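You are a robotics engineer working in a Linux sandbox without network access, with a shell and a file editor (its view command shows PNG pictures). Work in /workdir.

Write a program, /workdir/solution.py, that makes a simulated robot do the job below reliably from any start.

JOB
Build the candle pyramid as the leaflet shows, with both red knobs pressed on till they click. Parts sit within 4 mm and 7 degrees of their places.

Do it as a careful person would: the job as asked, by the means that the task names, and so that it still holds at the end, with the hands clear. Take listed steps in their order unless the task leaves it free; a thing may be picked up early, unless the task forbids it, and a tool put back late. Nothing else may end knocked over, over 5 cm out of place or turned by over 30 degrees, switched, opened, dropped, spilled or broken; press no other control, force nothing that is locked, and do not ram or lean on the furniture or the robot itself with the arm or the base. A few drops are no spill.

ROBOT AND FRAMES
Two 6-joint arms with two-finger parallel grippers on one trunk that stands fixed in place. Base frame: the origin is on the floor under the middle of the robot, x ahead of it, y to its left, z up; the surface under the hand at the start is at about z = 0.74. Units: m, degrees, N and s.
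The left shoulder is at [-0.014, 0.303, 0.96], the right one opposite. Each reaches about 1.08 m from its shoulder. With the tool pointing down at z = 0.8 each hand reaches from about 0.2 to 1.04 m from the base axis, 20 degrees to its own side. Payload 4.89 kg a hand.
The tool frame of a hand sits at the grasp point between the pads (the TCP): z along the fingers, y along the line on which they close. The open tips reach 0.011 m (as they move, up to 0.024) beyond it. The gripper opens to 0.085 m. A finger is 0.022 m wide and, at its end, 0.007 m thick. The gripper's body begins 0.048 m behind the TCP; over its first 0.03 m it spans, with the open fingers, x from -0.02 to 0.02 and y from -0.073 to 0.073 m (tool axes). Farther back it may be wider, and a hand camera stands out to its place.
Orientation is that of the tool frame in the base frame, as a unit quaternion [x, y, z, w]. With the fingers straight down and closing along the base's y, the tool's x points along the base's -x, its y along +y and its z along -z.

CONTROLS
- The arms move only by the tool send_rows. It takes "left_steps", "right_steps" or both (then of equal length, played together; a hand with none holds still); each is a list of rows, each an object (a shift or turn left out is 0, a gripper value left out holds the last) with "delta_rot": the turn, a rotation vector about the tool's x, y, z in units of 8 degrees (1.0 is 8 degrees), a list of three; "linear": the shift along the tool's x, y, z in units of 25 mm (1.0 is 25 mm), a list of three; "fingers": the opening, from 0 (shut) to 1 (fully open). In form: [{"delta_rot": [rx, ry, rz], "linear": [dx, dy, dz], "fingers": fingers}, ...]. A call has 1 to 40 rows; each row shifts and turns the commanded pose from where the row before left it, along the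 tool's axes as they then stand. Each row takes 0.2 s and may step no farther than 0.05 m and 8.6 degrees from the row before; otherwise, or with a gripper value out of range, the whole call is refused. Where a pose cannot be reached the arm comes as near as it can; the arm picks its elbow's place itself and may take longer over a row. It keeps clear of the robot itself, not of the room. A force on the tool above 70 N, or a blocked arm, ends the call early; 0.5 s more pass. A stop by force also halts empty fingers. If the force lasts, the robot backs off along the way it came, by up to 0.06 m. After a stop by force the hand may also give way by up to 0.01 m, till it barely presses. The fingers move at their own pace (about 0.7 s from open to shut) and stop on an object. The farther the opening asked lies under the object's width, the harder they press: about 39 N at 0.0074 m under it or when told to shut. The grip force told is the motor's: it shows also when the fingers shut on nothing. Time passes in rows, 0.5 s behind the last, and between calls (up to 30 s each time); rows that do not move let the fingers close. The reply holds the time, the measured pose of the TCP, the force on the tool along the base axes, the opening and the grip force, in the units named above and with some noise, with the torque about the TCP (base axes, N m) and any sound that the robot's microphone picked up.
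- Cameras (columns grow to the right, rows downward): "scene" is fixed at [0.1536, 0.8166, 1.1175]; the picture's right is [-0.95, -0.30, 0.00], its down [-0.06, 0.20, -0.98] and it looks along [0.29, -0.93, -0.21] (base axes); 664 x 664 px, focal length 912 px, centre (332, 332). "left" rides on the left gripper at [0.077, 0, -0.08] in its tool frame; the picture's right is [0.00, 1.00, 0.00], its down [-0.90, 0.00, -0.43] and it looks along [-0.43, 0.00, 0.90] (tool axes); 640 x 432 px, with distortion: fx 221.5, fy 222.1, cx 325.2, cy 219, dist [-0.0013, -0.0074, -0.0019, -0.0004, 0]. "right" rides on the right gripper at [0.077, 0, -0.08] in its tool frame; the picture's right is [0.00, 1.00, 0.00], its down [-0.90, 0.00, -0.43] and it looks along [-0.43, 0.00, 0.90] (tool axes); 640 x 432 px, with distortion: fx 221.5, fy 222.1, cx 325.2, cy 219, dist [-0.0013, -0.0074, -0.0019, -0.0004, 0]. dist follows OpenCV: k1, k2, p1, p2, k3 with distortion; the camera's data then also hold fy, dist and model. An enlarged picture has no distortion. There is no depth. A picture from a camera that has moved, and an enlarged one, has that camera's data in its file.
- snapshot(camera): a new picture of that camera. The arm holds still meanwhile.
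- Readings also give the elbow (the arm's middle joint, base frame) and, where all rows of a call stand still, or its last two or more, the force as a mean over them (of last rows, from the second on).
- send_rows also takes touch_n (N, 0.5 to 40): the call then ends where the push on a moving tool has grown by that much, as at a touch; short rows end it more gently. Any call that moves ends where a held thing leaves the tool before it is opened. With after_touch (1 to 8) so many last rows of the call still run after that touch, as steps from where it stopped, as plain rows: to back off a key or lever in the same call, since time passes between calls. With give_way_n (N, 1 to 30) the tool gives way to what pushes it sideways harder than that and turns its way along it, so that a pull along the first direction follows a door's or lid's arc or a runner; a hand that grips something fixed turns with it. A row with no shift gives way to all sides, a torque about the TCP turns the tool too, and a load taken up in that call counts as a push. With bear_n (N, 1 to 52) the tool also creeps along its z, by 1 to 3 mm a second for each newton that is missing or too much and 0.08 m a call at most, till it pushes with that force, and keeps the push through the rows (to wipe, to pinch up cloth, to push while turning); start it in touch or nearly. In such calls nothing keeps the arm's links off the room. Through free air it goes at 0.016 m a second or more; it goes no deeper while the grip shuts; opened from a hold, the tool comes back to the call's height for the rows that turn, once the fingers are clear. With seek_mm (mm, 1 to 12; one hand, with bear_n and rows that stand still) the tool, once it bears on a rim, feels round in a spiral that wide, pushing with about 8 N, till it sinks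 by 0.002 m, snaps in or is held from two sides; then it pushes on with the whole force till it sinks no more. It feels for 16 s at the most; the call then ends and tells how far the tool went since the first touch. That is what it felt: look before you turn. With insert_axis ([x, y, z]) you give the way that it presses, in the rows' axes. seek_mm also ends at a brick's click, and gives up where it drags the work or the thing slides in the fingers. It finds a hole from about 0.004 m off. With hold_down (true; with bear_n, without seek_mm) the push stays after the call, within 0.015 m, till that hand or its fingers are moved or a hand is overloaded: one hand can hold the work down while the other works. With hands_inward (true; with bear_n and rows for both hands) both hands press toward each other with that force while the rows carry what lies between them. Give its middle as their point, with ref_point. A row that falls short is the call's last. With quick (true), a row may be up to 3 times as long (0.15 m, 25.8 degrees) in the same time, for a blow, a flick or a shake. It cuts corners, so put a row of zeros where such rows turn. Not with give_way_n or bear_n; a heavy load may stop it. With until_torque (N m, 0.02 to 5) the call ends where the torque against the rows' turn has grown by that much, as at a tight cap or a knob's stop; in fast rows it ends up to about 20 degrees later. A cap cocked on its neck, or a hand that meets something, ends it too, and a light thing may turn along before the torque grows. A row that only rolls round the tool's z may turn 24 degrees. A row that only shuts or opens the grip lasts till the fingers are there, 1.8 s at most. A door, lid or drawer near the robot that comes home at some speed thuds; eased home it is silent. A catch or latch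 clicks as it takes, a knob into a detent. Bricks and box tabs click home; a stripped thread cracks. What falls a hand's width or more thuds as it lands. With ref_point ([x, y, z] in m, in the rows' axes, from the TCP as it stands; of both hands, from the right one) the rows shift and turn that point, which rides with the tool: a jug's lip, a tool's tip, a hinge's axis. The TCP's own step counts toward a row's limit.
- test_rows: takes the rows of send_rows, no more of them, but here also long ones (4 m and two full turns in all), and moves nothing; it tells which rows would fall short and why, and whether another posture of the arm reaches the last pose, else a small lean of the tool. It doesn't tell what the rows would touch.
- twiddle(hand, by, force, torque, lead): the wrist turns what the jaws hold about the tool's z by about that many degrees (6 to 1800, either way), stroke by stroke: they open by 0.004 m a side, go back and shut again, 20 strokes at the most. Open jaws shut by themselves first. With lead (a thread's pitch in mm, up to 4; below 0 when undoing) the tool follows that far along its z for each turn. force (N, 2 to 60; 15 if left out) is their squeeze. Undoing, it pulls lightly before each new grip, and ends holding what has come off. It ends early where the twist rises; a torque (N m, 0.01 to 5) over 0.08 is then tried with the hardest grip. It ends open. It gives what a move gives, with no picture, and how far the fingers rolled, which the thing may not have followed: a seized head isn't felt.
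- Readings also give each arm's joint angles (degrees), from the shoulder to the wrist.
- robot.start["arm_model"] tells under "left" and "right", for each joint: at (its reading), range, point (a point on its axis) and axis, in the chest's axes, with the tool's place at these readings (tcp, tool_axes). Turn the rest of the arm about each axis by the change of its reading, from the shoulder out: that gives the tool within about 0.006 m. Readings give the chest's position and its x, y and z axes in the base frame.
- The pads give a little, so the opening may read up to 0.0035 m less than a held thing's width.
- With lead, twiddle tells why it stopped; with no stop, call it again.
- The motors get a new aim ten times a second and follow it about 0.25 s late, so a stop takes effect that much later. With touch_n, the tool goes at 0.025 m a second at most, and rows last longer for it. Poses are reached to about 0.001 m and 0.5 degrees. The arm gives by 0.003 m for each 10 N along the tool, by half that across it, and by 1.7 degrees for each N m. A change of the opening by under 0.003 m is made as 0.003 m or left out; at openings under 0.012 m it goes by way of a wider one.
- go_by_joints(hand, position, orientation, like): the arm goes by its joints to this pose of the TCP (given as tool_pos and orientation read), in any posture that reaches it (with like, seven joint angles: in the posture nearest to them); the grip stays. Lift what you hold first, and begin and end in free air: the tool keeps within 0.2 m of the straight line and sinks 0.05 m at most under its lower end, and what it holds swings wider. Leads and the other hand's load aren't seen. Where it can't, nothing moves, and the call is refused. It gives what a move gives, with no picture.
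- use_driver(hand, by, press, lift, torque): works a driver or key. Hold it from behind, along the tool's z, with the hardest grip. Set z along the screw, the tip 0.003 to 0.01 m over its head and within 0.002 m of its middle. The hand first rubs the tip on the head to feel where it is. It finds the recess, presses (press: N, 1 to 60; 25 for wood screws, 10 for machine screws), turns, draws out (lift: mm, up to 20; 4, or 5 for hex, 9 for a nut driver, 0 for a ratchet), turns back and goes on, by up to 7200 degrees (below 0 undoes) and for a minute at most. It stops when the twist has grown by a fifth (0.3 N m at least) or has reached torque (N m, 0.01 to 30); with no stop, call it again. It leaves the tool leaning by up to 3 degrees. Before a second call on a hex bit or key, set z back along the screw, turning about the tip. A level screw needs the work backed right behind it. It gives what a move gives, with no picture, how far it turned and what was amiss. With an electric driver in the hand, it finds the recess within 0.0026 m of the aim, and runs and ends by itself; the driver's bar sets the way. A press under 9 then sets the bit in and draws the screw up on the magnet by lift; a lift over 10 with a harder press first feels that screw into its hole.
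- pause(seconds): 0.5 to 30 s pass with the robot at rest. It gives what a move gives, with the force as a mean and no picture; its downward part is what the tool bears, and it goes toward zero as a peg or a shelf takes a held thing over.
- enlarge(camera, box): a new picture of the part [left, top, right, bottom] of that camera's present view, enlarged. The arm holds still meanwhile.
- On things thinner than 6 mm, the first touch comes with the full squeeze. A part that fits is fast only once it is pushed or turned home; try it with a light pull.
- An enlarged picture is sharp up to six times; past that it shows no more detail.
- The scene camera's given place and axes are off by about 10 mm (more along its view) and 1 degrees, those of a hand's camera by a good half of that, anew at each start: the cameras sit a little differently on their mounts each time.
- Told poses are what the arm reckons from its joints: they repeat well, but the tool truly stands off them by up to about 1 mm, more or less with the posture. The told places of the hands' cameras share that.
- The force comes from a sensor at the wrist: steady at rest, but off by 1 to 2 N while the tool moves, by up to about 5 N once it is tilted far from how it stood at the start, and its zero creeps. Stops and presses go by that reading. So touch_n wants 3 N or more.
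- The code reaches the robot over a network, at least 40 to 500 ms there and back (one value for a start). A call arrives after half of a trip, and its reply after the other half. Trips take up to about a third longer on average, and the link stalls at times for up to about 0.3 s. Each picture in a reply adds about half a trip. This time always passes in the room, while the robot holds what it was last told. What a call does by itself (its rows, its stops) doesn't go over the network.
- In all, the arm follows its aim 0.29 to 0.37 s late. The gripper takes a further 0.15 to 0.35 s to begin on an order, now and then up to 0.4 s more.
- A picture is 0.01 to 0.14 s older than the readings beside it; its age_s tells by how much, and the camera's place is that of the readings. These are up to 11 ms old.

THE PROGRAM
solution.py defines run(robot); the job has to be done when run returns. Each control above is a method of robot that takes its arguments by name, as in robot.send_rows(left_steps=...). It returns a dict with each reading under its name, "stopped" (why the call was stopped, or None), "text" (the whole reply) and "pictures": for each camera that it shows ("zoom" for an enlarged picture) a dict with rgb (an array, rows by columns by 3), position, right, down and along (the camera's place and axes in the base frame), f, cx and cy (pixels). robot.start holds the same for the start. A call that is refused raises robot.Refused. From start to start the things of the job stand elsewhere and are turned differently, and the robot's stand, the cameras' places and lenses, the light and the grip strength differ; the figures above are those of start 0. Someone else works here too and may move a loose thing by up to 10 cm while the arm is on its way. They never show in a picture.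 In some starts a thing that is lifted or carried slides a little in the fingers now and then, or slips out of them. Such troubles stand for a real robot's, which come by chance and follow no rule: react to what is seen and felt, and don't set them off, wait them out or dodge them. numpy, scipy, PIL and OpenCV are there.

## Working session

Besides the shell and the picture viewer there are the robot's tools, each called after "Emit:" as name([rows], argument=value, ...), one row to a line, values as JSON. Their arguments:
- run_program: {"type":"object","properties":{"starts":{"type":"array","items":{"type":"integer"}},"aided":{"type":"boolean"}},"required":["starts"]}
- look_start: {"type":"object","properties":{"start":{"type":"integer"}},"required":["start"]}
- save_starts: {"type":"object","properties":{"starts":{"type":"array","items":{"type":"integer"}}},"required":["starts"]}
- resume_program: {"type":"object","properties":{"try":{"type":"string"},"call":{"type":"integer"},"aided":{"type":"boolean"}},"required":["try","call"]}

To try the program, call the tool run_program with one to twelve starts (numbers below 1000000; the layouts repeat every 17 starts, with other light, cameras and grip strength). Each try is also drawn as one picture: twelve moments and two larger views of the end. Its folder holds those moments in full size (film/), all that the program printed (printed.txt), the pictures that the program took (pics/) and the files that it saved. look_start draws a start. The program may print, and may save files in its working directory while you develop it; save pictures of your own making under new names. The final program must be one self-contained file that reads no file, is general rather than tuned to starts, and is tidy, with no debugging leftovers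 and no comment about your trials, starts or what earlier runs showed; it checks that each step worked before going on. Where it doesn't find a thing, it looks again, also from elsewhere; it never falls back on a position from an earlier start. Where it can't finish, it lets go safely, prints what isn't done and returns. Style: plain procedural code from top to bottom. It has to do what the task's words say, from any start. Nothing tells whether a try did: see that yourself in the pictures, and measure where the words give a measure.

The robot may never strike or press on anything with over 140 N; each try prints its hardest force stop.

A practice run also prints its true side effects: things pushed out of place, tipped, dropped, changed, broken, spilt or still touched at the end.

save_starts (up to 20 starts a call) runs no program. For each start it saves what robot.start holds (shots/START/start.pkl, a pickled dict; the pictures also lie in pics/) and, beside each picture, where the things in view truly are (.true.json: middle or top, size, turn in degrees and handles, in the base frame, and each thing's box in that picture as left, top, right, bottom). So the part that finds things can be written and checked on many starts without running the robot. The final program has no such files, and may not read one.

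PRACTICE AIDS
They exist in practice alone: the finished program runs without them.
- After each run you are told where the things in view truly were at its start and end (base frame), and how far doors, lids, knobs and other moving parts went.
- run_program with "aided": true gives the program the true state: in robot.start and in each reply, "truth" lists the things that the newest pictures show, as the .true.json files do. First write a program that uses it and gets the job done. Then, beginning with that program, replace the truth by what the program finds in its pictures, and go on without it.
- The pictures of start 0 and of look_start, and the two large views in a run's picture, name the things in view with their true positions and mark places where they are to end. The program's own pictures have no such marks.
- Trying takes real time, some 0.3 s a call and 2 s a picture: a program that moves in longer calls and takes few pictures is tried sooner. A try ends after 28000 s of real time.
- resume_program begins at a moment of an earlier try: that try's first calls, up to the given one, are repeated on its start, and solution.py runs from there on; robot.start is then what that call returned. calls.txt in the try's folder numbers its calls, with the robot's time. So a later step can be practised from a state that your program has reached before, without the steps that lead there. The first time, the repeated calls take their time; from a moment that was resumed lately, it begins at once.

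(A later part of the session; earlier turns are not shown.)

Emit:
run_program(starts=[1014,1025,1026,1027,1028,1029,1030,1031,1032,1033,1034,1035])

```text
start 1014: the program ran to its end; ended at 1249 s after 842 calls; force stops 0; side effects: none; picture: runs/073_start1014/film.png
truly, at the start (base frame, m): pyramid base middle [0.746, 0.06, 0.751], turned 56.0 degrees; thin candle middle [0.484, 0.216, 0.778], turned -57.0 degrees; thin candle middle [0.523, 0.157, 0.778], turned -57.0 degrees; thin candle middle [0.531, 0.247, 0.778], turned -57.0 degrees; thin candle middle [0.57, 0.188, 0.778], turned -57.0 degrees; turned pillar middle [0.565, 0.299, 0.814], turned -57.0 degrees; turned pillar middle [0.631, 0.199, 0.814], turned -57.0 degrees; wooden tree middle [0.567, 0.066, 0.751], turned 32.0 degrees; wooden snowman middle [0.374, 0.109, 0.751], turned -51.0 degrees; thin spindle middle [0.598, 0.249, 0.817], turned -57.0 degrees; white turntable middle [0.827, -0.141, 0.767], turned -45.0 degrees; green beam middle [0.797, -0.228, 0.764], turned -45.0 degrees; vane wheel middle [1.044, -0.199, 0.778], turned -128.0 degrees; round knob middle [0.955, -0.1, 0.768], turned -23.0 degrees; round knob middle [0.873, -0.32, 0.768], turned -139.0 degrees; green t-shirt middle [0.685, 0.416, 0.775], its own corners (two of the hem, then the upper outer ends) [[0.631, 0.332, 0.742], [0.705, 0.386, 0.741], [0.786, 0.417, 0.741], [0.592, 0.461, 0.741]], the middle of its top edge [0.726, 0.512, 0.748], 22% lying open
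truly, at the end (base frame, m): pyramid base middle [0.746, 0.06, 0.751], turned 56.0 degrees; thin candle middle [0.759, -0.011, 0.781], turned -87.0 degrees; thin candle middle [0.732, 0.131, 0.781], turned -49.0 degrees; thin candle middle [0.817, 0.074, 0.781], turned -64.0 degrees; thin candle middle [0.675, 0.046, 0.781], turned -88.0 degrees; turned pillar middle [0.785, 0.118, 0.816], turned -64.0 degrees; turned pillar middle [0.707, 0.002, 0.816], turned -87.0 degrees; wooden tree middle [0.718, 0.079, 0.791], turned 76.0 degrees; wooden snowman middle [0.772, 0.041, 0.791], turned 153.0 degrees; thin spindle middle [0.746, 0.06, 0.841], turned -77.0 degrees; white turntable middle [0.745, 0.06, 0.771], turned 54.0 degrees; green beam middle [0.746, 0.059, 0.866], turned 56.0 degrees; vane wheel middle [0.746, 0.061, 0.917], turned -124.0 degrees; round knob middle [0.785, 0.118, 0.883], turned 3.0 degrees; round knob middle [0.706, 0.002, 0.883], turned -113.0 degrees; green t-shirt middle [0.685, 0.416, 0.775], its own corners (two of the hem, then the upper outer ends) [[0.631, 0.332, 0.742], [0.705, 0.386, 0.741], [0.786, 0.417, 0.741], [0.592, 0.461, 0.741]], the middle of its top edge [0.726, 0.512, 0.748], 22% lying open
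The pyramid is built.

start 1025: the program ran to its end; ended at 1566 s after 855 calls; force stops 0; side effects: none; picture: runs/073_start1025/film.png
truly, at the start (base frame, m): pyramid base middle [0.63, 0.21, 0.751], turned -50.0 degrees; thin candle middle [0.422, 0.365, 0.778], turned -49.0 degrees; thin candle middle [0.468, 0.312, 0.778], turned -49.0 degrees; thin candle middle [0.464, 0.402, 0.778], turned -49.0 degrees; thin candle middle [0.51, 0.349, 0.778], turned -49.0 degrees; turned pillar middle [0.49, 0.458, 0.814], turned -49.0 degrees; turned pillar middle [0.57, 0.368, 0.814], turned -49.0 degrees; wooden tree middle [0.345, 0.252, 0.752], turned 146.0 degrees; wooden snowman middle [0.489, 0.189, 0.751], turned 82.0 degrees; thin spindle middle [0.53, 0.413, 0.817], turned -49.0 degrees; white turntable middle [0.761, 0.01, 0.767], turned -38.0 degrees; green beam middle [0.741, -0.08, 0.764], turned -38.0 degrees; vane wheel middle [0.907, 0.007, 0.778], turned -38.0 degrees; round knob middle [0.875, -0.117, 0.768], turned -163.0 degrees; round knob middle [0.855, -0.172, 0.768], turned 86.0 degrees; green t-shirt middle [0.614, 0.558, 0.775], its own corners (two of the hem, then the upper outer ends) [[0.56, 0.473, 0.742], [0.634, 0.527, 0.741], [0.715, 0.558, 0.741], [0.521, 0.602, 0.741]], the middle of its top edge [0.655, 0.654, 0.748], 22% lying open
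truly, at the end (base frame, m): pyramid base middle [0.63, 0.21, 0.751], turned -50.0 degrees; thin candle middle [0.702, 0.204, 0.781], turned -57.0 degrees; thin candle middle [0.635, 0.281, 0.781], turned -39.0 degrees; thin candle middle [0.558, 0.215, 0.781], turned -56.0 degrees; thin candle middle [0.624, 0.137, 0.781], turned -96.0 degrees; turned pillar middle [0.584, 0.263, 0.816], turned -81.0 degrees; turned pillar middle [0.675, 0.156, 0.816], turned -77.0 degrees; wooden tree middle [0.605, 0.187, 0.791], turned -77.0 degrees; wooden snowman middle [0.654, 0.231, 0.791], turned -56.0 degrees; thin spindle middle [0.629, 0.209, 0.841], turned -67.0 degrees; white turntable middle [0.63, 0.209, 0.771], turned -49.0 degrees; green beam middle [0.63, 0.21, 0.866], turned -49.0 degrees; vane wheel middle [0.629, 0.21, 0.917], turned -14.0 degrees; round knob middle [0.584, 0.263, 0.883], turned -122.0 degrees; round knob middle [0.675, 0.156, 0.883], turned 111.0 degrees; small peg board middle [0.466, 0.357, 0.749], turned -49.0 degrees
The pyramid is built.

start 1026: the program ran to its end; ended at 1367 s after 871 calls; force stops 0; side effects: none; picture: runs/073_start1026/film.png
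truly, at the start (base frame, m): pyramid base middle [0.676, 0.07, 0.751], turned 62.0 degrees; thin candle middle [0.39, 0.191, 0.778], turned -46.0 degrees; thin candle middle [0.439, 0.141, 0.778], turned -46.0 degrees; thin candle middle [0.43, 0.23, 0.778], turned -46.0 degrees; thin candle middle [0.479, 0.18, 0.778], turned -46.0 degrees; turned pillar middle [0.454, 0.288, 0.814], turned -46.0 degrees; turned pillar middle [0.538, 0.202, 0.814], turned -46.0 degrees; wooden tree middle [0.471, 0.04, 0.752], turned -140.0 degrees; wooden snowman middle [0.509, 0.055, 0.752], turned 54.0 degrees; thin spindle middle [0.496, 0.245, 0.817], turned -46.0 degrees; white turntable middle [0.782, -0.123, 0.767], turned -49.0 degrees; green beam middle [0.746, -0.208, 0.764], turned -49.0 degrees; vane wheel middle [0.996, -0.181, 0.778], turned -164.0 degrees; round knob middle [0.825, -0.225, 0.768], turned 131.0 degrees; round knob middle [0.846, -0.286, 0.768], turned -121.0 degrees; green t-shirt middle [0.614, 0.416, 0.775], its own corners (two of the hem, then the upper outer ends) [[0.56, 0.332, 0.742], [0.634, 0.386, 0.741], [0.715, 0.417, 0.741], [0.521, 0.461, 0.741]], the middle of its top edge [0.655, 0.512, 0.748], 22% lying open
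truly, at the end (base frame, m): pyramid base middle [0.676, 0.071, 0.751], turned 62.0 degrees; thin candle middle [0.607, 0.05, 0.781], turned -71.0 degrees; thin candle middle [0.697, 0.002, 0.781], turned -62.0 degrees; thin candle middle [0.655, 0.139, 0.781], turned -71.0 degrees; thin candle middle [0.745, 0.092, 0.781], turned -71.0 degrees; turned pillar middle [0.709, 0.133, 0.816], turned -47.0 degrees; turned pillar middle [0.642, 0.009, 0.816], turned -71.0 degrees; wooden tree middle [0.645, 0.086, 0.791], turned -37.0 degrees; wooden snowman middle [0.705, 0.057, 0.791], turned 66.0 degrees; thin spindle middle [0.675, 0.071, 0.841], turned -57.0 degrees; white turntable middle [0.675, 0.071, 0.771], turned -116.0 degrees; green beam middle [0.676, 0.07, 0.866], turned 62.0 degrees; vane wheel middle [0.675, 0.071, 0.917], turned -154.0 degrees; round knob middle [0.709, 0.133, 0.883], turned 163.0 degrees; round knob middle [0.642, 0.009, 0.883], turned -89.0 degrees; green t-shirt middle [0.614, 0.416, 0.775], its own corners (two of the hem, then the upper outer ends) [[0.56, 0.332, 0.742], [0.634, 0.386, 0.741], [0.715, 0.417, 0.741], [0.521, 0.461, 0.741]], the middle of its top edge [0.655, 0.512, 0.748], 22% lying open
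The pyramid is built.

start 1027: the program ran to its end; ended at 1515 s after 874 calls; force stops 0; side effects: none; picture: runs/073_start1027/film.png
truly, at the start (base frame, m): pyramid base middle [0.715, 0.106, 0.751], turned 58.0 degrees; thin candle middle [0.464, 0.242, 0.778], turned -45.0 degrees; thin candle middle [0.514, 0.193, 0.778], turned -45.0 degrees; thin candle middle [0.504, 0.282, 0.778], turned -45.0 degrees; thin candle middle [0.553, 0.232, 0.778], turned -45.0 degrees; turned pillar middle [0.526, 0.34, 0.814], turned -45.0 degrees; turned pillar middle [0.611, 0.255, 0.814], turned -45.0 degrees; wooden tree middle [0.42, 0.09, 0.751], turned 155.0 degrees; wooden snowman middle [0.321, 0.182, 0.752], turned 13.0 degrees; thin spindle middle [0.569, 0.297, 0.817], turned -45.0 degrees; white turntable middle [0.81, -0.085, 0.767], turned -45.0 degrees; green beam middle [0.78, -0.172, 0.764], turned -45.0 degrees; vane wheel middle [0.955, -0.104, 0.778], turned -45.0 degrees; round knob middle [0.916, -0.233, 0.768], turned 111.0 degrees; round knob middle [0.882, -0.261, 0.768], turned 32.0 degrees; green t-shirt middle [0.65, 0.451, 0.775], its own corners (two of the hem, then the upper outer ends) [[0.596, 0.367, 0.742], [0.669, 0.421, 0.741], [0.75, 0.452, 0.741], [0.556, 0.496, 0.741]], the middle of its top edge [0.691, 0.548, 0.748], 22% lying open
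truly, at the end (base frame, m): pyramid base middle [0.715, 0.106, 0.751], turned 58.0 degrees; thin candle middle [0.699, 0.176, 0.78], turned -36.0 degrees; thin candle middle [0.731, 0.036, 0.78], turned -74.0 degrees; thin candle middle [0.645, 0.09, 0.781], turned -27.0 degrees; thin candle middle [0.785, 0.122, 0.781], turned -63.0 degrees; turned pillar middle [0.752, 0.166, 0.816], turned -74.0 degrees; turned pillar middle [0.678, 0.047, 0.816], turned -74.0 degrees; wooden tree middle [0.687, 0.123, 0.791], turned -152.0 degrees; wooden snowman middle [0.743, 0.089, 0.791], turned -21.0 degrees; thin spindle middle [0.715, 0.106, 0.841], turned -62.0 degrees; white turntable middle [0.715, 0.106, 0.771], turned -122.0 degrees; green beam middle [0.715, 0.106, 0.866], turned 58.0 degrees; vane wheel middle [0.715, 0.105, 0.917], turned -14.0 degrees; round knob middle [0.752, 0.165, 0.883], turned 140.0 degrees; round knob middle [0.678, 0.047, 0.883], turned 60.0 degrees; green t-shirt middle [0.65, 0.451, 0.775], its own corners (two of the hem, then the upper outer ends) [[0.596, 0.367, 0.742], [0.669, 0.421, 0.741], [0.75, 0.452, 0.741], [0.556, 0.496, 0.741]], the middle of its top edge [0.691, 0.548, 0.748], 22% lying open
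The pyramid is built.

start 1028: the program ran to its end; ended at 1896 s after 1082 calls; force stops 0; side effects: none; picture: runs/073_start1028/film.png
truly, at the start (base frame, m): pyramid base middle [0.651, 0.062, 0.751], turned -158.0 degrees; thin candle middle [0.401, 0.214, 0.778], turned -48.0 degrees; thin candle middle [0.448, 0.162, 0.778], turned -48.0 degrees; thin candle middle [0.443, 0.252, 0.778], turned -48.0 degrees; thin candle middle [0.49, 0.199, 0.778], turned -48.0 degrees; turned pillar middle [0.469, 0.308, 0.814], turned -48.0 degrees; turned pillar middle [0.549, 0.218, 0.814], turned -48.0 degrees; wooden tree middle [0.565, 0.315, 0.753], turned 130.0 degrees; wooden snowman middle [0.465, 0.045, 0.751], turned 44.0 degrees; thin spindle middle [0.509, 0.263, 0.817], turned -48.0 degrees; white turntable middle [0.772, -0.126, 0.767], turned -55.0 degrees; green beam middle [0.789, -0.301, 0.764], turned 129.0 degrees; vane wheel middle [0.911, -0.171, 0.778], turned -55.0 degrees; round knob middle [0.804, -0.232, 0.768], turned 125.0 degrees; round knob middle [0.859, -0.28, 0.768], turned -155.0 degrees; green t-shirt middle [0.614, 0.416, 0.775], its own corners (two of the hem, then the upper outer ends) [[0.56, 0.332, 0.742], [0.634, 0.386, 0.741], [0.715, 0.417, 0.741], [0.521, 0.461, 0.741]], the middle of its top edge [0.655, 0.512, 0.748], 22% lying open
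truly, at the end (base frame, m): pyramid base middle [0.651, 0.063, 0.751], turned -158.0 degrees; thin candle middle [0.679, 0.13, 0.781], turned -83.0 degrees; thin candle middle [0.623, -0.003, 0.781], turned -84.0 degrees; thin candle middle [0.585, 0.091, 0.781], turned -60.0 degrees; thin candle middle [0.718, 0.036, 0.781], turned -84.0 degrees; turned pillar middle [0.716, 0.09, 0.816], turned -60.0 degrees; turned pillar middle [0.587, 0.037, 0.816], turned -45.0 degrees; wooden tree middle [0.639, 0.094, 0.791], turned 116.0 degrees; wooden snowman middle [0.664, 0.033, 0.791], turned -136.0 degrees; thin spindle middle [0.652, 0.063, 0.841], turned -71.0 degrees; white turntable middle [0.652, 0.064, 0.771], turned 22.0 degrees; green beam middle [0.651, 0.064, 0.866], turned -158.0 degrees; vane wheel middle [0.652, 0.063, 0.917], turned -50.0 degrees; round knob middle [0.587, 0.037, 0.883], turned 148.0 degrees; round knob middle [0.716, 0.09, 0.883], turned -118.0 degrees; green t-shirt middle [0.614, 0.416, 0.775], its own corners (two of the hem, then the upper outer ends) [[0.56, 0.332, 0.742], [0.634, 0.386, 0.741], [0.715, 0.417, 0.741], [0.521, 0.461, 0.741]], the middle of its top edge [0.655, 0.512, 0.748], 22% lying open
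Setback: the snowman is not in its seat.
Setback: the tree is not in its seat.
The pyramid is built.

start 1029: the program ran to its end; ended at 1597 s after 923 calls; force stops 0; side effects: none; picture: runs/073_start1029/film.png
truly, at the start (base frame, m): pyramid base middle [0.682, 0.018, 0.751], turned -40.0 degrees; thin candle middle [0.463, 0.185, 0.778], turned -44.0 degrees; thin candle middle [0.513, 0.136, 0.778], turned -44.0 degrees; thin candle middle [0.502, 0.225, 0.778], turned -44.0 degrees; thin candle middle [0.552, 0.177, 0.778], turned -44.0 degrees; turned pillar middle [0.524, 0.284, 0.814], turned -44.0 degrees; turned pillar middle [0.61, 0.2, 0.814], turned -44.0 degrees; wooden tree middle [0.565, 0.061, 0.751], turned -2.0 degrees; wooden snowman middle [0.474, 0.095, 0.777], turned -44.0 degrees; thin spindle middle [0.567, 0.242, 0.817], turned -44.0 degrees; white turntable middle [0.811, -0.156, 0.767], turned -48.0 degrees; green beam middle [0.776, -0.241, 0.764], turned -48.0 degrees; vane wheel middle [1.004, -0.221, 0.778], turned 148.0 degrees; round knob middle [0.845, -0.242, 0.768], turned -47.0 degrees; round knob middle [0.895, -0.302, 0.768], turned 132.0 degrees; green t-shirt middle [0.65, 0.381, 0.775], its own corners (two of the hem, then the upper outer ends) [[0.596, 0.297, 0.742], [0.669, 0.35, 0.741], [0.75, 0.382, 0.741], [0.556, 0.426, 0.741]], the middle of its top edge [0.691, 0.477, 0.748], 22% lying open
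truly, at the end (base frame, m): pyramid base middle [0.682, 0.018, 0.751], turned -40.0 degrees; thin candle middle [0.675, 0.09, 0.781], turned -42.0 degrees; thin candle middle [0.754, 0.024, 0.781], turned -66.0 degrees; thin candle middle [0.61, 0.011, 0.781], turned -57.0 degrees; thin candle middle [0.688, -0.054, 0.781], turned -81.0 degrees; turned pillar middle [0.629, 0.063, 0.816], turned -42.0 degrees; turned pillar middle [0.735, -0.027, 0.816], turned -73.0 degrees; wooden tree middle [0.66, -0.008, 0.791], turned 106.0 degrees; wooden snowman middle [0.703, 0.043, 0.791], turned -46.0 degrees; thin spindle middle [0.682, 0.017, 0.841], turned -69.0 degrees; white turntable middle [0.682, 0.017, 0.771], turned -40.0 degrees; green beam middle [0.682, 0.018, 0.866], turned -40.0 degrees; vane wheel middle [0.681, 0.017, 0.917], turned 177.0 degrees; round knob middle [0.629, 0.063, 0.883], turned -13.0 degrees; round knob middle [0.735, -0.027, 0.883], turned 151.0 degrees; green t-shirt middle [0.65, 0.381, 0.775], its own corners (two of the hem, then the upper outer ends) [[0.596, 0.297, 0.742], [0.669, 0.35, 0.741], [0.75, 0.382, 0.741], [0.556, 0.426, 0.741]], the middle of its top edge [0.691, 0.477, 0.748], 22% lying open
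Setback: the fingers did not get round the beam.
The pyramid is built.

start 1030: the program ran to its end; ended at 1434 s after 863 calls; force stops 0; side effects: none; picture: runs/073_start1030/film.png
truly, at the start (base frame, m): pyramid base middle [0.642, 0.056, 0.751], turned -33.0 degrees; thin candle middle [0.436, 0.244, 0.778], turned -47.0 degrees; thin candle middle [0.484, 0.193, 0.778], turned -47.0 degrees; thin candle middle [0.476, 0.283, 0.778], turned -47.0 degrees; thin candle middle [0.524, 0.232, 0.778], turned -47.0 degrees; turned pillar middle [0.5, 0.34, 0.814], turned -47.0 degrees; turned pillar middle [0.583, 0.253, 0.814], turned -47.0 degrees; wooden tree middle [0.324, 0.158, 0.751], turned -32.0 degrees; wooden snowman middle [0.518, 0.07, 0.751], turned -152.0 degrees; thin spindle middle [0.542, 0.296, 0.817], turned -47.0 degrees; white turntable middle [0.771, -0.131, 0.767], turned -45.0 degrees; green beam middle [0.741, -0.218, 0.764], turned -45.0 degrees; vane wheel middle [0.977, -0.187, 0.778], turned -90.0 degrees; round knob middle [0.821, -0.23, 0.768], turned 135.0 degrees; round knob middle [0.855, -0.331, 0.768], turned -101.0 degrees; green t-shirt middle [0.614, 0.416, 0.775], its own corners (two of the hem, then the upper outer ends) [[0.56, 0.332, 0.742], [0.634, 0.386, 0.741], [0.715, 0.417, 0.741], [0.521, 0.461, 0.741]], the middle of its top edge [0.655, 0.512, 0.748], 22% lying open
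truly, at the end (base frame, m): pyramid base middle [0.642, 0.056, 0.751], turned -33.0 degrees; thin candle middle [0.627, 0.127, 0.781], turned -36.0 degrees; thin candle middle [0.713, 0.071, 0.781], turned -46.0 degrees; thin candle middle [0.571, 0.041, 0.781], turned -77.0 degrees; thin candle middle [0.656, -0.015, 0.781], turned -56.0 degrees; turned pillar middle [0.7, 0.018, 0.816], turned -91.0 degrees; turned pillar middle [0.583, 0.095, 0.816], turned -77.0 degrees; wooden tree middle [0.625, 0.027, 0.791], turned 66.0 degrees; wooden snowman middle [0.658, 0.084, 0.791], turned -130.0 degrees; thin spindle middle [0.641, 0.056, 0.841], turned -61.0 degrees; white turntable middle [0.641, 0.056, 0.771], turned -30.0 degrees; green beam middle [0.641, 0.057, 0.866], turned -33.0 degrees; vane wheel middle [0.641, 0.056, 0.917], turned -69.0 degrees; round knob middle [0.583, 0.095, 0.883], turned 174.0 degrees; round knob middle [0.7, 0.018, 0.883], turned -73.0 degrees; green t-shirt middle [0.614, 0.416, 0.775], its own corners (two of the hem, then the upper outer ends) [[0.56, 0.332, 0.742], [0.634, 0.386, 0.741], [0.715, 0.417, 0.741], [0.521, 0.461, 0.741]], the middle of its top edge [0.655, 0.512, 0.748], 22% lying open
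The pyramid is built.

start 1031: the program ran to its end; ended at 1492 s after 954 calls; force stops 0; side effects: none; picture: runs/073_start1031/film.png
truly, at the start (base frame, m): pyramid base middle [0.746, 0.06, 0.751], turned 56.0 degrees; thin candle middle [0.484, 0.216, 0.778], turned -57.0 degrees; thin candle middle [0.523, 0.157, 0.778], turned -57.0 degrees; thin candle middle [0.531, 0.247, 0.778], turned -57.0 degrees; thin candle middle [0.57, 0.188, 0.778], turned -57.0 degrees; turned pillar middle [0.565, 0.299, 0.814], turned -57.0 degrees; turned pillar middle [0.631, 0.199, 0.814], turned -57.0 degrees; wooden tree middle [0.567, 0.066, 0.751], turned 32.0 degrees; wooden snowman middle [0.374, 0.109, 0.751], turned -51.0 degrees; thin spindle middle [0.598, 0.249, 0.817], turned -57.0 degrees; white turntable middle [0.827, -0.141, 0.767], turned -45.0 degrees; green beam middle [0.797, -0.228, 0.764], turned -45.0 degrees; vane wheel middle [1.044, -0.199, 0.778], turned -128.0 degrees; round knob middle [0.955, -0.1, 0.768], turned -23.0 degrees; round knob middle [0.873, -0.32, 0.768], turned -139.0 degrees; green t-shirt middle [0.685, 0.416, 0.775], its own corners (two of the hem, then the upper outer ends) [[0.631, 0.332, 0.742], [0.705, 0.386, 0.741], [0.786, 0.417, 0.741], [0.592, 0.461, 0.741]], the middle of its top edge [0.726, 0.512, 0.748], 22% lying open
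truly, at the end (base frame, m): pyramid base middle [0.745, 0.06, 0.751], turned 56.0 degrees; thin candle middle [0.732, 0.131, 0.781], turned -64.0 degrees; thin candle middle [0.759, -0.01, 0.781], turned -64.0 degrees; thin candle middle [0.816, 0.074, 0.781], turned -64.0 degrees; thin candle middle [0.675, 0.046, 0.781], turned -64.0 degrees; turned pillar middle [0.784, 0.118, 0.816], turned -88.0 degrees; turned pillar middle [0.706, 0.002, 0.816], turned -64.0 degrees; wooden tree middle [0.717, 0.078, 0.791], turned 64.0 degrees; wooden snowman middle [0.772, 0.042, 0.791], turned 153.0 degrees; thin spindle middle [0.745, 0.06, 0.841], turned -75.0 degrees; white turntable middle [0.745, 0.06, 0.771], turned 56.0 degrees; green beam middle [0.745, 0.06, 0.866], turned 56.0 degrees; vane wheel middle [0.745, 0.059, 0.917], turned -124.0 degrees; round knob middle [0.784, 0.118, 0.883], turned -12.0 degrees; round knob middle [0.706, 0.002, 0.883], turned -113.0 degrees; green t-shirt middle [0.685, 0.416, 0.775], its own corners (two of the hem, then the upper outer ends) [[0.631, 0.332, 0.742], [0.705, 0.386, 0.741], [0.786, 0.417, 0.741], [0.592, 0.461, 0.741]], the middle of its top edge [0.726, 0.512, 0.748], 22% lying open
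The pyramid is built.

start 1032: the program ran to its end; ended at 1628 s after 970 calls; force stops 0; side effects: none; picture: runs/073_start1032/film.png
truly, at the start (base frame, m): pyramid base middle [0.627, 0.047, 0.751], turned 151.0 degrees; thin candle middle [0.415, 0.21, 0.778], turned -45.0 degrees; thin candle middle [0.465, 0.161, 0.778], turned -45.0 degrees; thin candle middle [0.455, 0.25, 0.778], turned -45.0 degrees; thin candle middle [0.504, 0.2, 0.778], turned -45.0 degrees; turned pillar middle [0.477, 0.308, 0.814], turned -45.0 degrees; turned pillar middle [0.562, 0.223, 0.814], turned -45.0 degrees; wooden tree middle [0.299, 0.136, 0.751], turned -37.0 degrees; wooden snowman middle [0.346, 0.081, 0.751], turned 163.0 degrees; thin spindle middle [0.52, 0.265, 0.817], turned -45.0 degrees; white turntable middle [0.763, -0.14, 0.767], turned -46.0 degrees; green beam middle [0.732, -0.227, 0.764], turned -46.0 degrees; vane wheel middle [0.908, -0.162, 0.778], turned -46.0 degrees; round knob middle [0.811, -0.24, 0.768], turned 134.0 degrees; round knob middle [0.854, -0.282, 0.768], turned 134.0 degrees; green t-shirt middle [0.614, 0.416, 0.775], its own corners (two of the hem, then the upper outer ends) [[0.56, 0.332, 0.742], [0.634, 0.386, 0.741], [0.715, 0.417, 0.741], [0.521, 0.461, 0.741]], the middle of its top edge [0.655, 0.512, 0.748], 22% lying open
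truly, at the end (base frame, m): pyramid base middle [0.627, 0.048, 0.751], turned 151.0 degrees; thin candle middle [0.607, 0.117, 0.781], turned -56.0 degrees; thin candle middle [0.697, 0.067, 0.781], turned -54.0 degrees; thin candle middle [0.558, 0.027, 0.781], turned -47.0 degrees; thin candle middle [0.647, -0.022, 0.781], turned -47.0 degrees; turned pillar middle [0.689, 0.014, 0.816], turned -86.0 degrees; turned pillar middle [0.567, 0.082, 0.816], turned -47.0 degrees; wooden tree middle [0.611, 0.019, 0.791], turned 103.0 degrees; wooden snowman middle [0.643, 0.076, 0.791], turned 87.0 degrees; thin spindle middle [0.627, 0.047, 0.841], turned -50.0 degrees; white turntable middle [0.627, 0.047, 0.771], turned -30.0 degrees; green beam middle [0.628, 0.048, 0.866], turned -29.0 degrees; vane wheel middle [0.627, 0.047, 0.917], turned -29.0 degrees; round knob middle [0.689, 0.014, 0.883], turned 150.0 degrees; round knob middle [0.567, 0.082, 0.883], turned 165.0 degrees; green t-shirt middle [0.614, 0.416, 0.775], its own corners (two of the hem, then the upper outer ends) [[0.56, 0.332, 0.742], [0.634, 0.386, 0.741], [0.715, 0.417, 0.741], [0.521, 0.461, 0.741]], the middle of its top edge [0.655, 0.512, 0.748], 22% lying open
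Setback: the tree is not in its seat.
The pyramid is built.

start 1033: the program ran to its end; ended at 1323 s after 872 calls; force stops 0; side effects: none; picture: runs/073_start1033/film.png
truly, at the start (base frame, m): pyramid base middle [0.483, -0.324, 0.751], turned 46.0 degrees; thin candle middle [0.427, -0.048, 0.778], turned -85.0 degrees; thin candle middle [0.433, -0.117, 0.778], turned -85.0 degrees; thin candle middle [0.483, -0.043, 0.778], turned -85.0 degrees; thin candle middle [0.489, -0.113, 0.778], turned -85.0 degrees; turned pillar middle [0.538, -0.014, 0.814], turned -85.0 degrees; turned pillar middle [0.547, -0.133, 0.814], turned -85.0 degrees; wooden tree middle [0.37, -0.052, 0.778], turned -85.0 degrees; wooden snowman middle [0.376, -0.122, 0.777], turned -85.0 degrees; thin spindle middle [0.542, -0.073, 0.817], turned -85.0 degrees; white turntable middle [0.435, -0.535, 0.767], turned -90.0 degrees; green beam middle [0.352, -0.575, 0.764], turned -90.0 degrees; vane wheel middle [0.523, -0.652, 0.778], turned -90.0 degrees; round knob middle [0.415, -0.658, 0.768], turned -15.0 degrees; round knob middle [0.356, -0.711, 0.768], turned 115.0 degrees; small peg board middle [0.458, -0.08, 0.749], turned -85.0 degrees
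truly, at the end (base frame, m): pyramid base middle [0.483, -0.324, 0.751], turned 46.0 degrees; thin candle middle [0.485, -0.396, 0.781], turned -142.0 degrees; thin candle middle [0.555, -0.322, 0.781], turned -103.0 degrees; thin candle middle [0.411, -0.325, 0.781], turned -127.0 degrees; thin candle middle [0.482, -0.251, 0.781], turned -88.0 degrees; turned pillar middle [0.435, -0.374, 0.816], turned -119.0 degrees; turned pillar middle [0.532, -0.273, 0.816], turned -112.0 degrees; wooden tree middle [0.46, -0.302, 0.791], turned -120.0 degrees; wooden snowman middle [0.508, -0.346, 0.791], turned -121.0 degrees; thin spindle middle [0.484, -0.323, 0.841], turned -112.0 degrees; white turntable middle [0.484, -0.324, 0.771], turned -132.0 degrees; green beam middle [0.484, -0.324, 0.866], turned -134.0 degrees; vane wheel middle [0.484, -0.323, 0.917], turned -61.0 degrees; round knob middle [0.532, -0.273, 0.883], turned 31.0 degrees; round knob middle [0.435, -0.374, 0.883], turned 160.0 degrees; large peg board middle [0.47, -0.605, 0.749], turned -90.0 degrees
Setback: the fingers did not get round the beam.
The pyramid is built.

start 1034: the program ran to its end; ended at 1493 s after 849 calls; force stops 0; side effects: none; picture: runs/073_start1034/film.png
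truly, at the start (base frame, m): pyramid base middle [0.668, 0.152, 0.751], turned -115.0 degrees; thin candle middle [0.448, 0.322, 0.778], turned -53.0 degrees; thin candle middle [0.49, 0.266, 0.778], turned -53.0 degrees; thin candle middle [0.493, 0.355, 0.778], turned -53.0 degrees; thin candle middle [0.535, 0.299, 0.778], turned -53.0 degrees; turned pillar middle [0.524, 0.409, 0.814], turned -53.0 degrees; turned pillar middle [0.596, 0.313, 0.814], turned -53.0 degrees; wooden tree middle [0.403, 0.288, 0.778], turned -53.0 degrees; wooden snowman middle [0.525, 0.146, 0.751], turned 41.0 degrees; thin spindle middle [0.56, 0.361, 0.817], turned -53.0 degrees; white turntable middle [0.792, -0.035, 0.767], turned -45.0 degrees; green beam middle [0.762, -0.122, 0.764], turned -45.0 degrees; vane wheel middle [1.002, -0.081, 0.778], turned 46.0 degrees; round knob middle [0.841, -0.134, 0.768], turned 135.0 degrees; round knob middle [0.868, -0.241, 0.768], turned 129.0 degrees; green t-shirt middle [0.65, 0.522, 0.775], its own corners (two of the hem, then the upper outer ends) [[0.596, 0.438, 0.742], [0.669, 0.492, 0.741], [0.75, 0.523, 0.741], [0.556, 0.567, 0.741]], the middle of its top edge [0.691, 0.618, 0.748], 22% lying open
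truly, at the end (base frame, m): pyramid base middle [0.667, 0.153, 0.751], turned -115.0 degrees; thin candle middle [0.734, 0.177, 0.781], turned -50.0 degrees; thin candle middle [0.691, 0.085, 0.781], turned -74.0 degrees; thin candle middle [0.599, 0.128, 0.781], turned -65.0 degrees; thin candle middle [0.642, 0.22, 0.781], turned -67.0 degrees; turned pillar middle [0.696, 0.216, 0.816], turned -66.0 degrees; turned pillar middle [0.637, 0.09, 0.816], turned -66.0 degrees; wooden tree middle [0.637, 0.167, 0.791], turned -41.0 degrees; wooden snowman middle [0.696, 0.139, 0.791], turned 148.0 degrees; thin spindle middle [0.667, 0.153, 0.841], turned -79.0 degrees; white turntable middle [0.667, 0.153, 0.771], turned -116.0 degrees; green beam middle [0.667, 0.153, 0.866], turned -115.0 degrees; vane wheel middle [0.666, 0.153, 0.917], turned 65.0 degrees; round knob middle [0.696, 0.216, 0.883], turned 156.0 degrees; round knob middle [0.637, 0.09, 0.883], turned 164.0 degrees; green t-shirt middle [0.65, 0.522, 0.775], its own corners (two of the hem, then the upper outer ends) [[0.596, 0.438, 0.742], [0.669, 0.492, 0.741], [0.75, 0.523, 0.741], [0.556, 0.567, 0.741]], the middle of its top edge [0.691, 0.618, 0.748], 22% lying open
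The pyramid is built.

start 1035: the program ran to its end; ended at 1341 s after 868 calls; force stops 0; side effects: none; picture: runs/073_start1035/film.png
truly, at the start (base frame, m): pyramid base middle [0.631, 0.053, 0.751], turned -127.0 degrees; thin candle middle [0.419, 0.212, 0.778], turned -44.0 degrees; thin candle middle [0.469, 0.164, 0.778], turned -44.0 degrees; thin candle middle [0.457, 0.252, 0.778], turned -44.0 degrees; thin candle middle [0.508, 0.204, 0.778], turned -44.0 degrees; turned pillar middle [0.478, 0.311, 0.814], turned -44.0 degrees; turned pillar middle [0.565, 0.228, 0.814], turned -44.0 degrees; wooden tree middle [0.331, 0.276, 0.752], turned 82.0 degrees; wooden snowman middle [0.383, 0.045, 0.751], turned -53.0 degrees; thin spindle middle [0.522, 0.27, 0.817], turned -44.0 degrees; white turntable middle [0.747, -0.143, 0.767], turned -36.0 degrees; green beam middle [0.73, -0.233, 0.764], turned -36.0 degrees; vane wheel middle [0.893, -0.141, 0.778], turned -36.0 degrees; round knob middle [0.81, -0.233, 0.768], turned 144.0 degrees; round knob middle [0.872, -0.298, 0.768], turned -5.0 degrees; green t-shirt middle [0.614, 0.416, 0.775], its own corners (two of the hem, then the upper outer ends) [[0.56, 0.332, 0.742], [0.634, 0.386, 0.741], [0.715, 0.417, 0.741], [0.521, 0.461, 0.741]], the middle of its top edge [0.655, 0.512, 0.748], 22% lying open
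truly, at the end (base frame, m): pyramid base middle [0.631, 0.053, 0.751], turned -126.0 degrees; thin candle middle [0.642, -0.019, 0.781], turned -77.0 degrees; thin candle middle [0.702, 0.063, 0.781], turned -53.0 degrees; thin candle middle [0.559, 0.042, 0.781], turned -77.0 degrees; thin candle middle [0.62, 0.124, 0.781], turned -38.0 degrees; turned pillar middle [0.673, 0.109, 0.816], turned -53.0 degrees; turned pillar middle [0.589, -0.004, 0.816], turned -53.0 degrees; wooden tree middle [0.604, 0.073, 0.791], turned -86.0 degrees; wooden snowman middle [0.657, 0.033, 0.791], turned -134.0 degrees; thin spindle middle [0.631, 0.053, 0.841], turned -65.0 degrees; white turntable middle [0.631, 0.053, 0.771], turned 53.0 degrees; green beam middle [0.631, 0.053, 0.866], turned 54.0 degrees; vane wheel middle [0.631, 0.053, 0.917], turned -19.0 degrees; round knob middle [0.673, 0.109, 0.883], turned 167.0 degrees; round knob middle [0.589, -0.004, 0.883], turned 18.0 degrees; green t-shirt middle [0.614, 0.416, 0.775], its own corners (two of the hem, then the upper outer ends) [[0.56, 0.332, 0.742], [0.634, 0.386, 0.741], [0.715, 0.417, 0.741], [0.521, 0.461, 0.741]], the middle of its top edge [0.655, 0.512, 0.748], 22% lying open
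The pyramid is built.
```

```bash
cd /workdir && cmp solution.py bak/071/solution.py && echo same && python -m py_compile solution.py && wc -l solution.py && ls -d runs/073_* && for d in runs/073_*; do echo "$d: $(tail -n 1 $d/printed.txt)"; done; grep -nE "open\(|pickle|truth|np\.load|imread|imwrite" solution.py | head
```

```text
same
2150 solution.py
runs/073_start1014
runs/073_start1025
runs/073_start1026
runs/073_start1027
runs/073_start1028
runs/073_start1029
runs/073_start1030
runs/073_start1031
runs/073_start1032
runs/073_start1033
runs/073_start1034
runs/073_start1035
runs/073_start1014: The pyramid is built.
runs/073_start1025: The pyramid is built.
runs/073_start1026: The pyramid is built.
runs/073_start1027: The pyramid is built.
runs/073_start1028: The pyramid is built.
runs/073_start1029: The pyramid is built.
runs/073_start1030: The pyramid is built.
runs/073_start1031: The pyramid is built.
runs/073_start1032: The pyramid is built.
runs/073_start1033: The pyramid is built.
runs/073_start1034: The pyramid is built.
runs/073_start1035: The pyramid is built.
```

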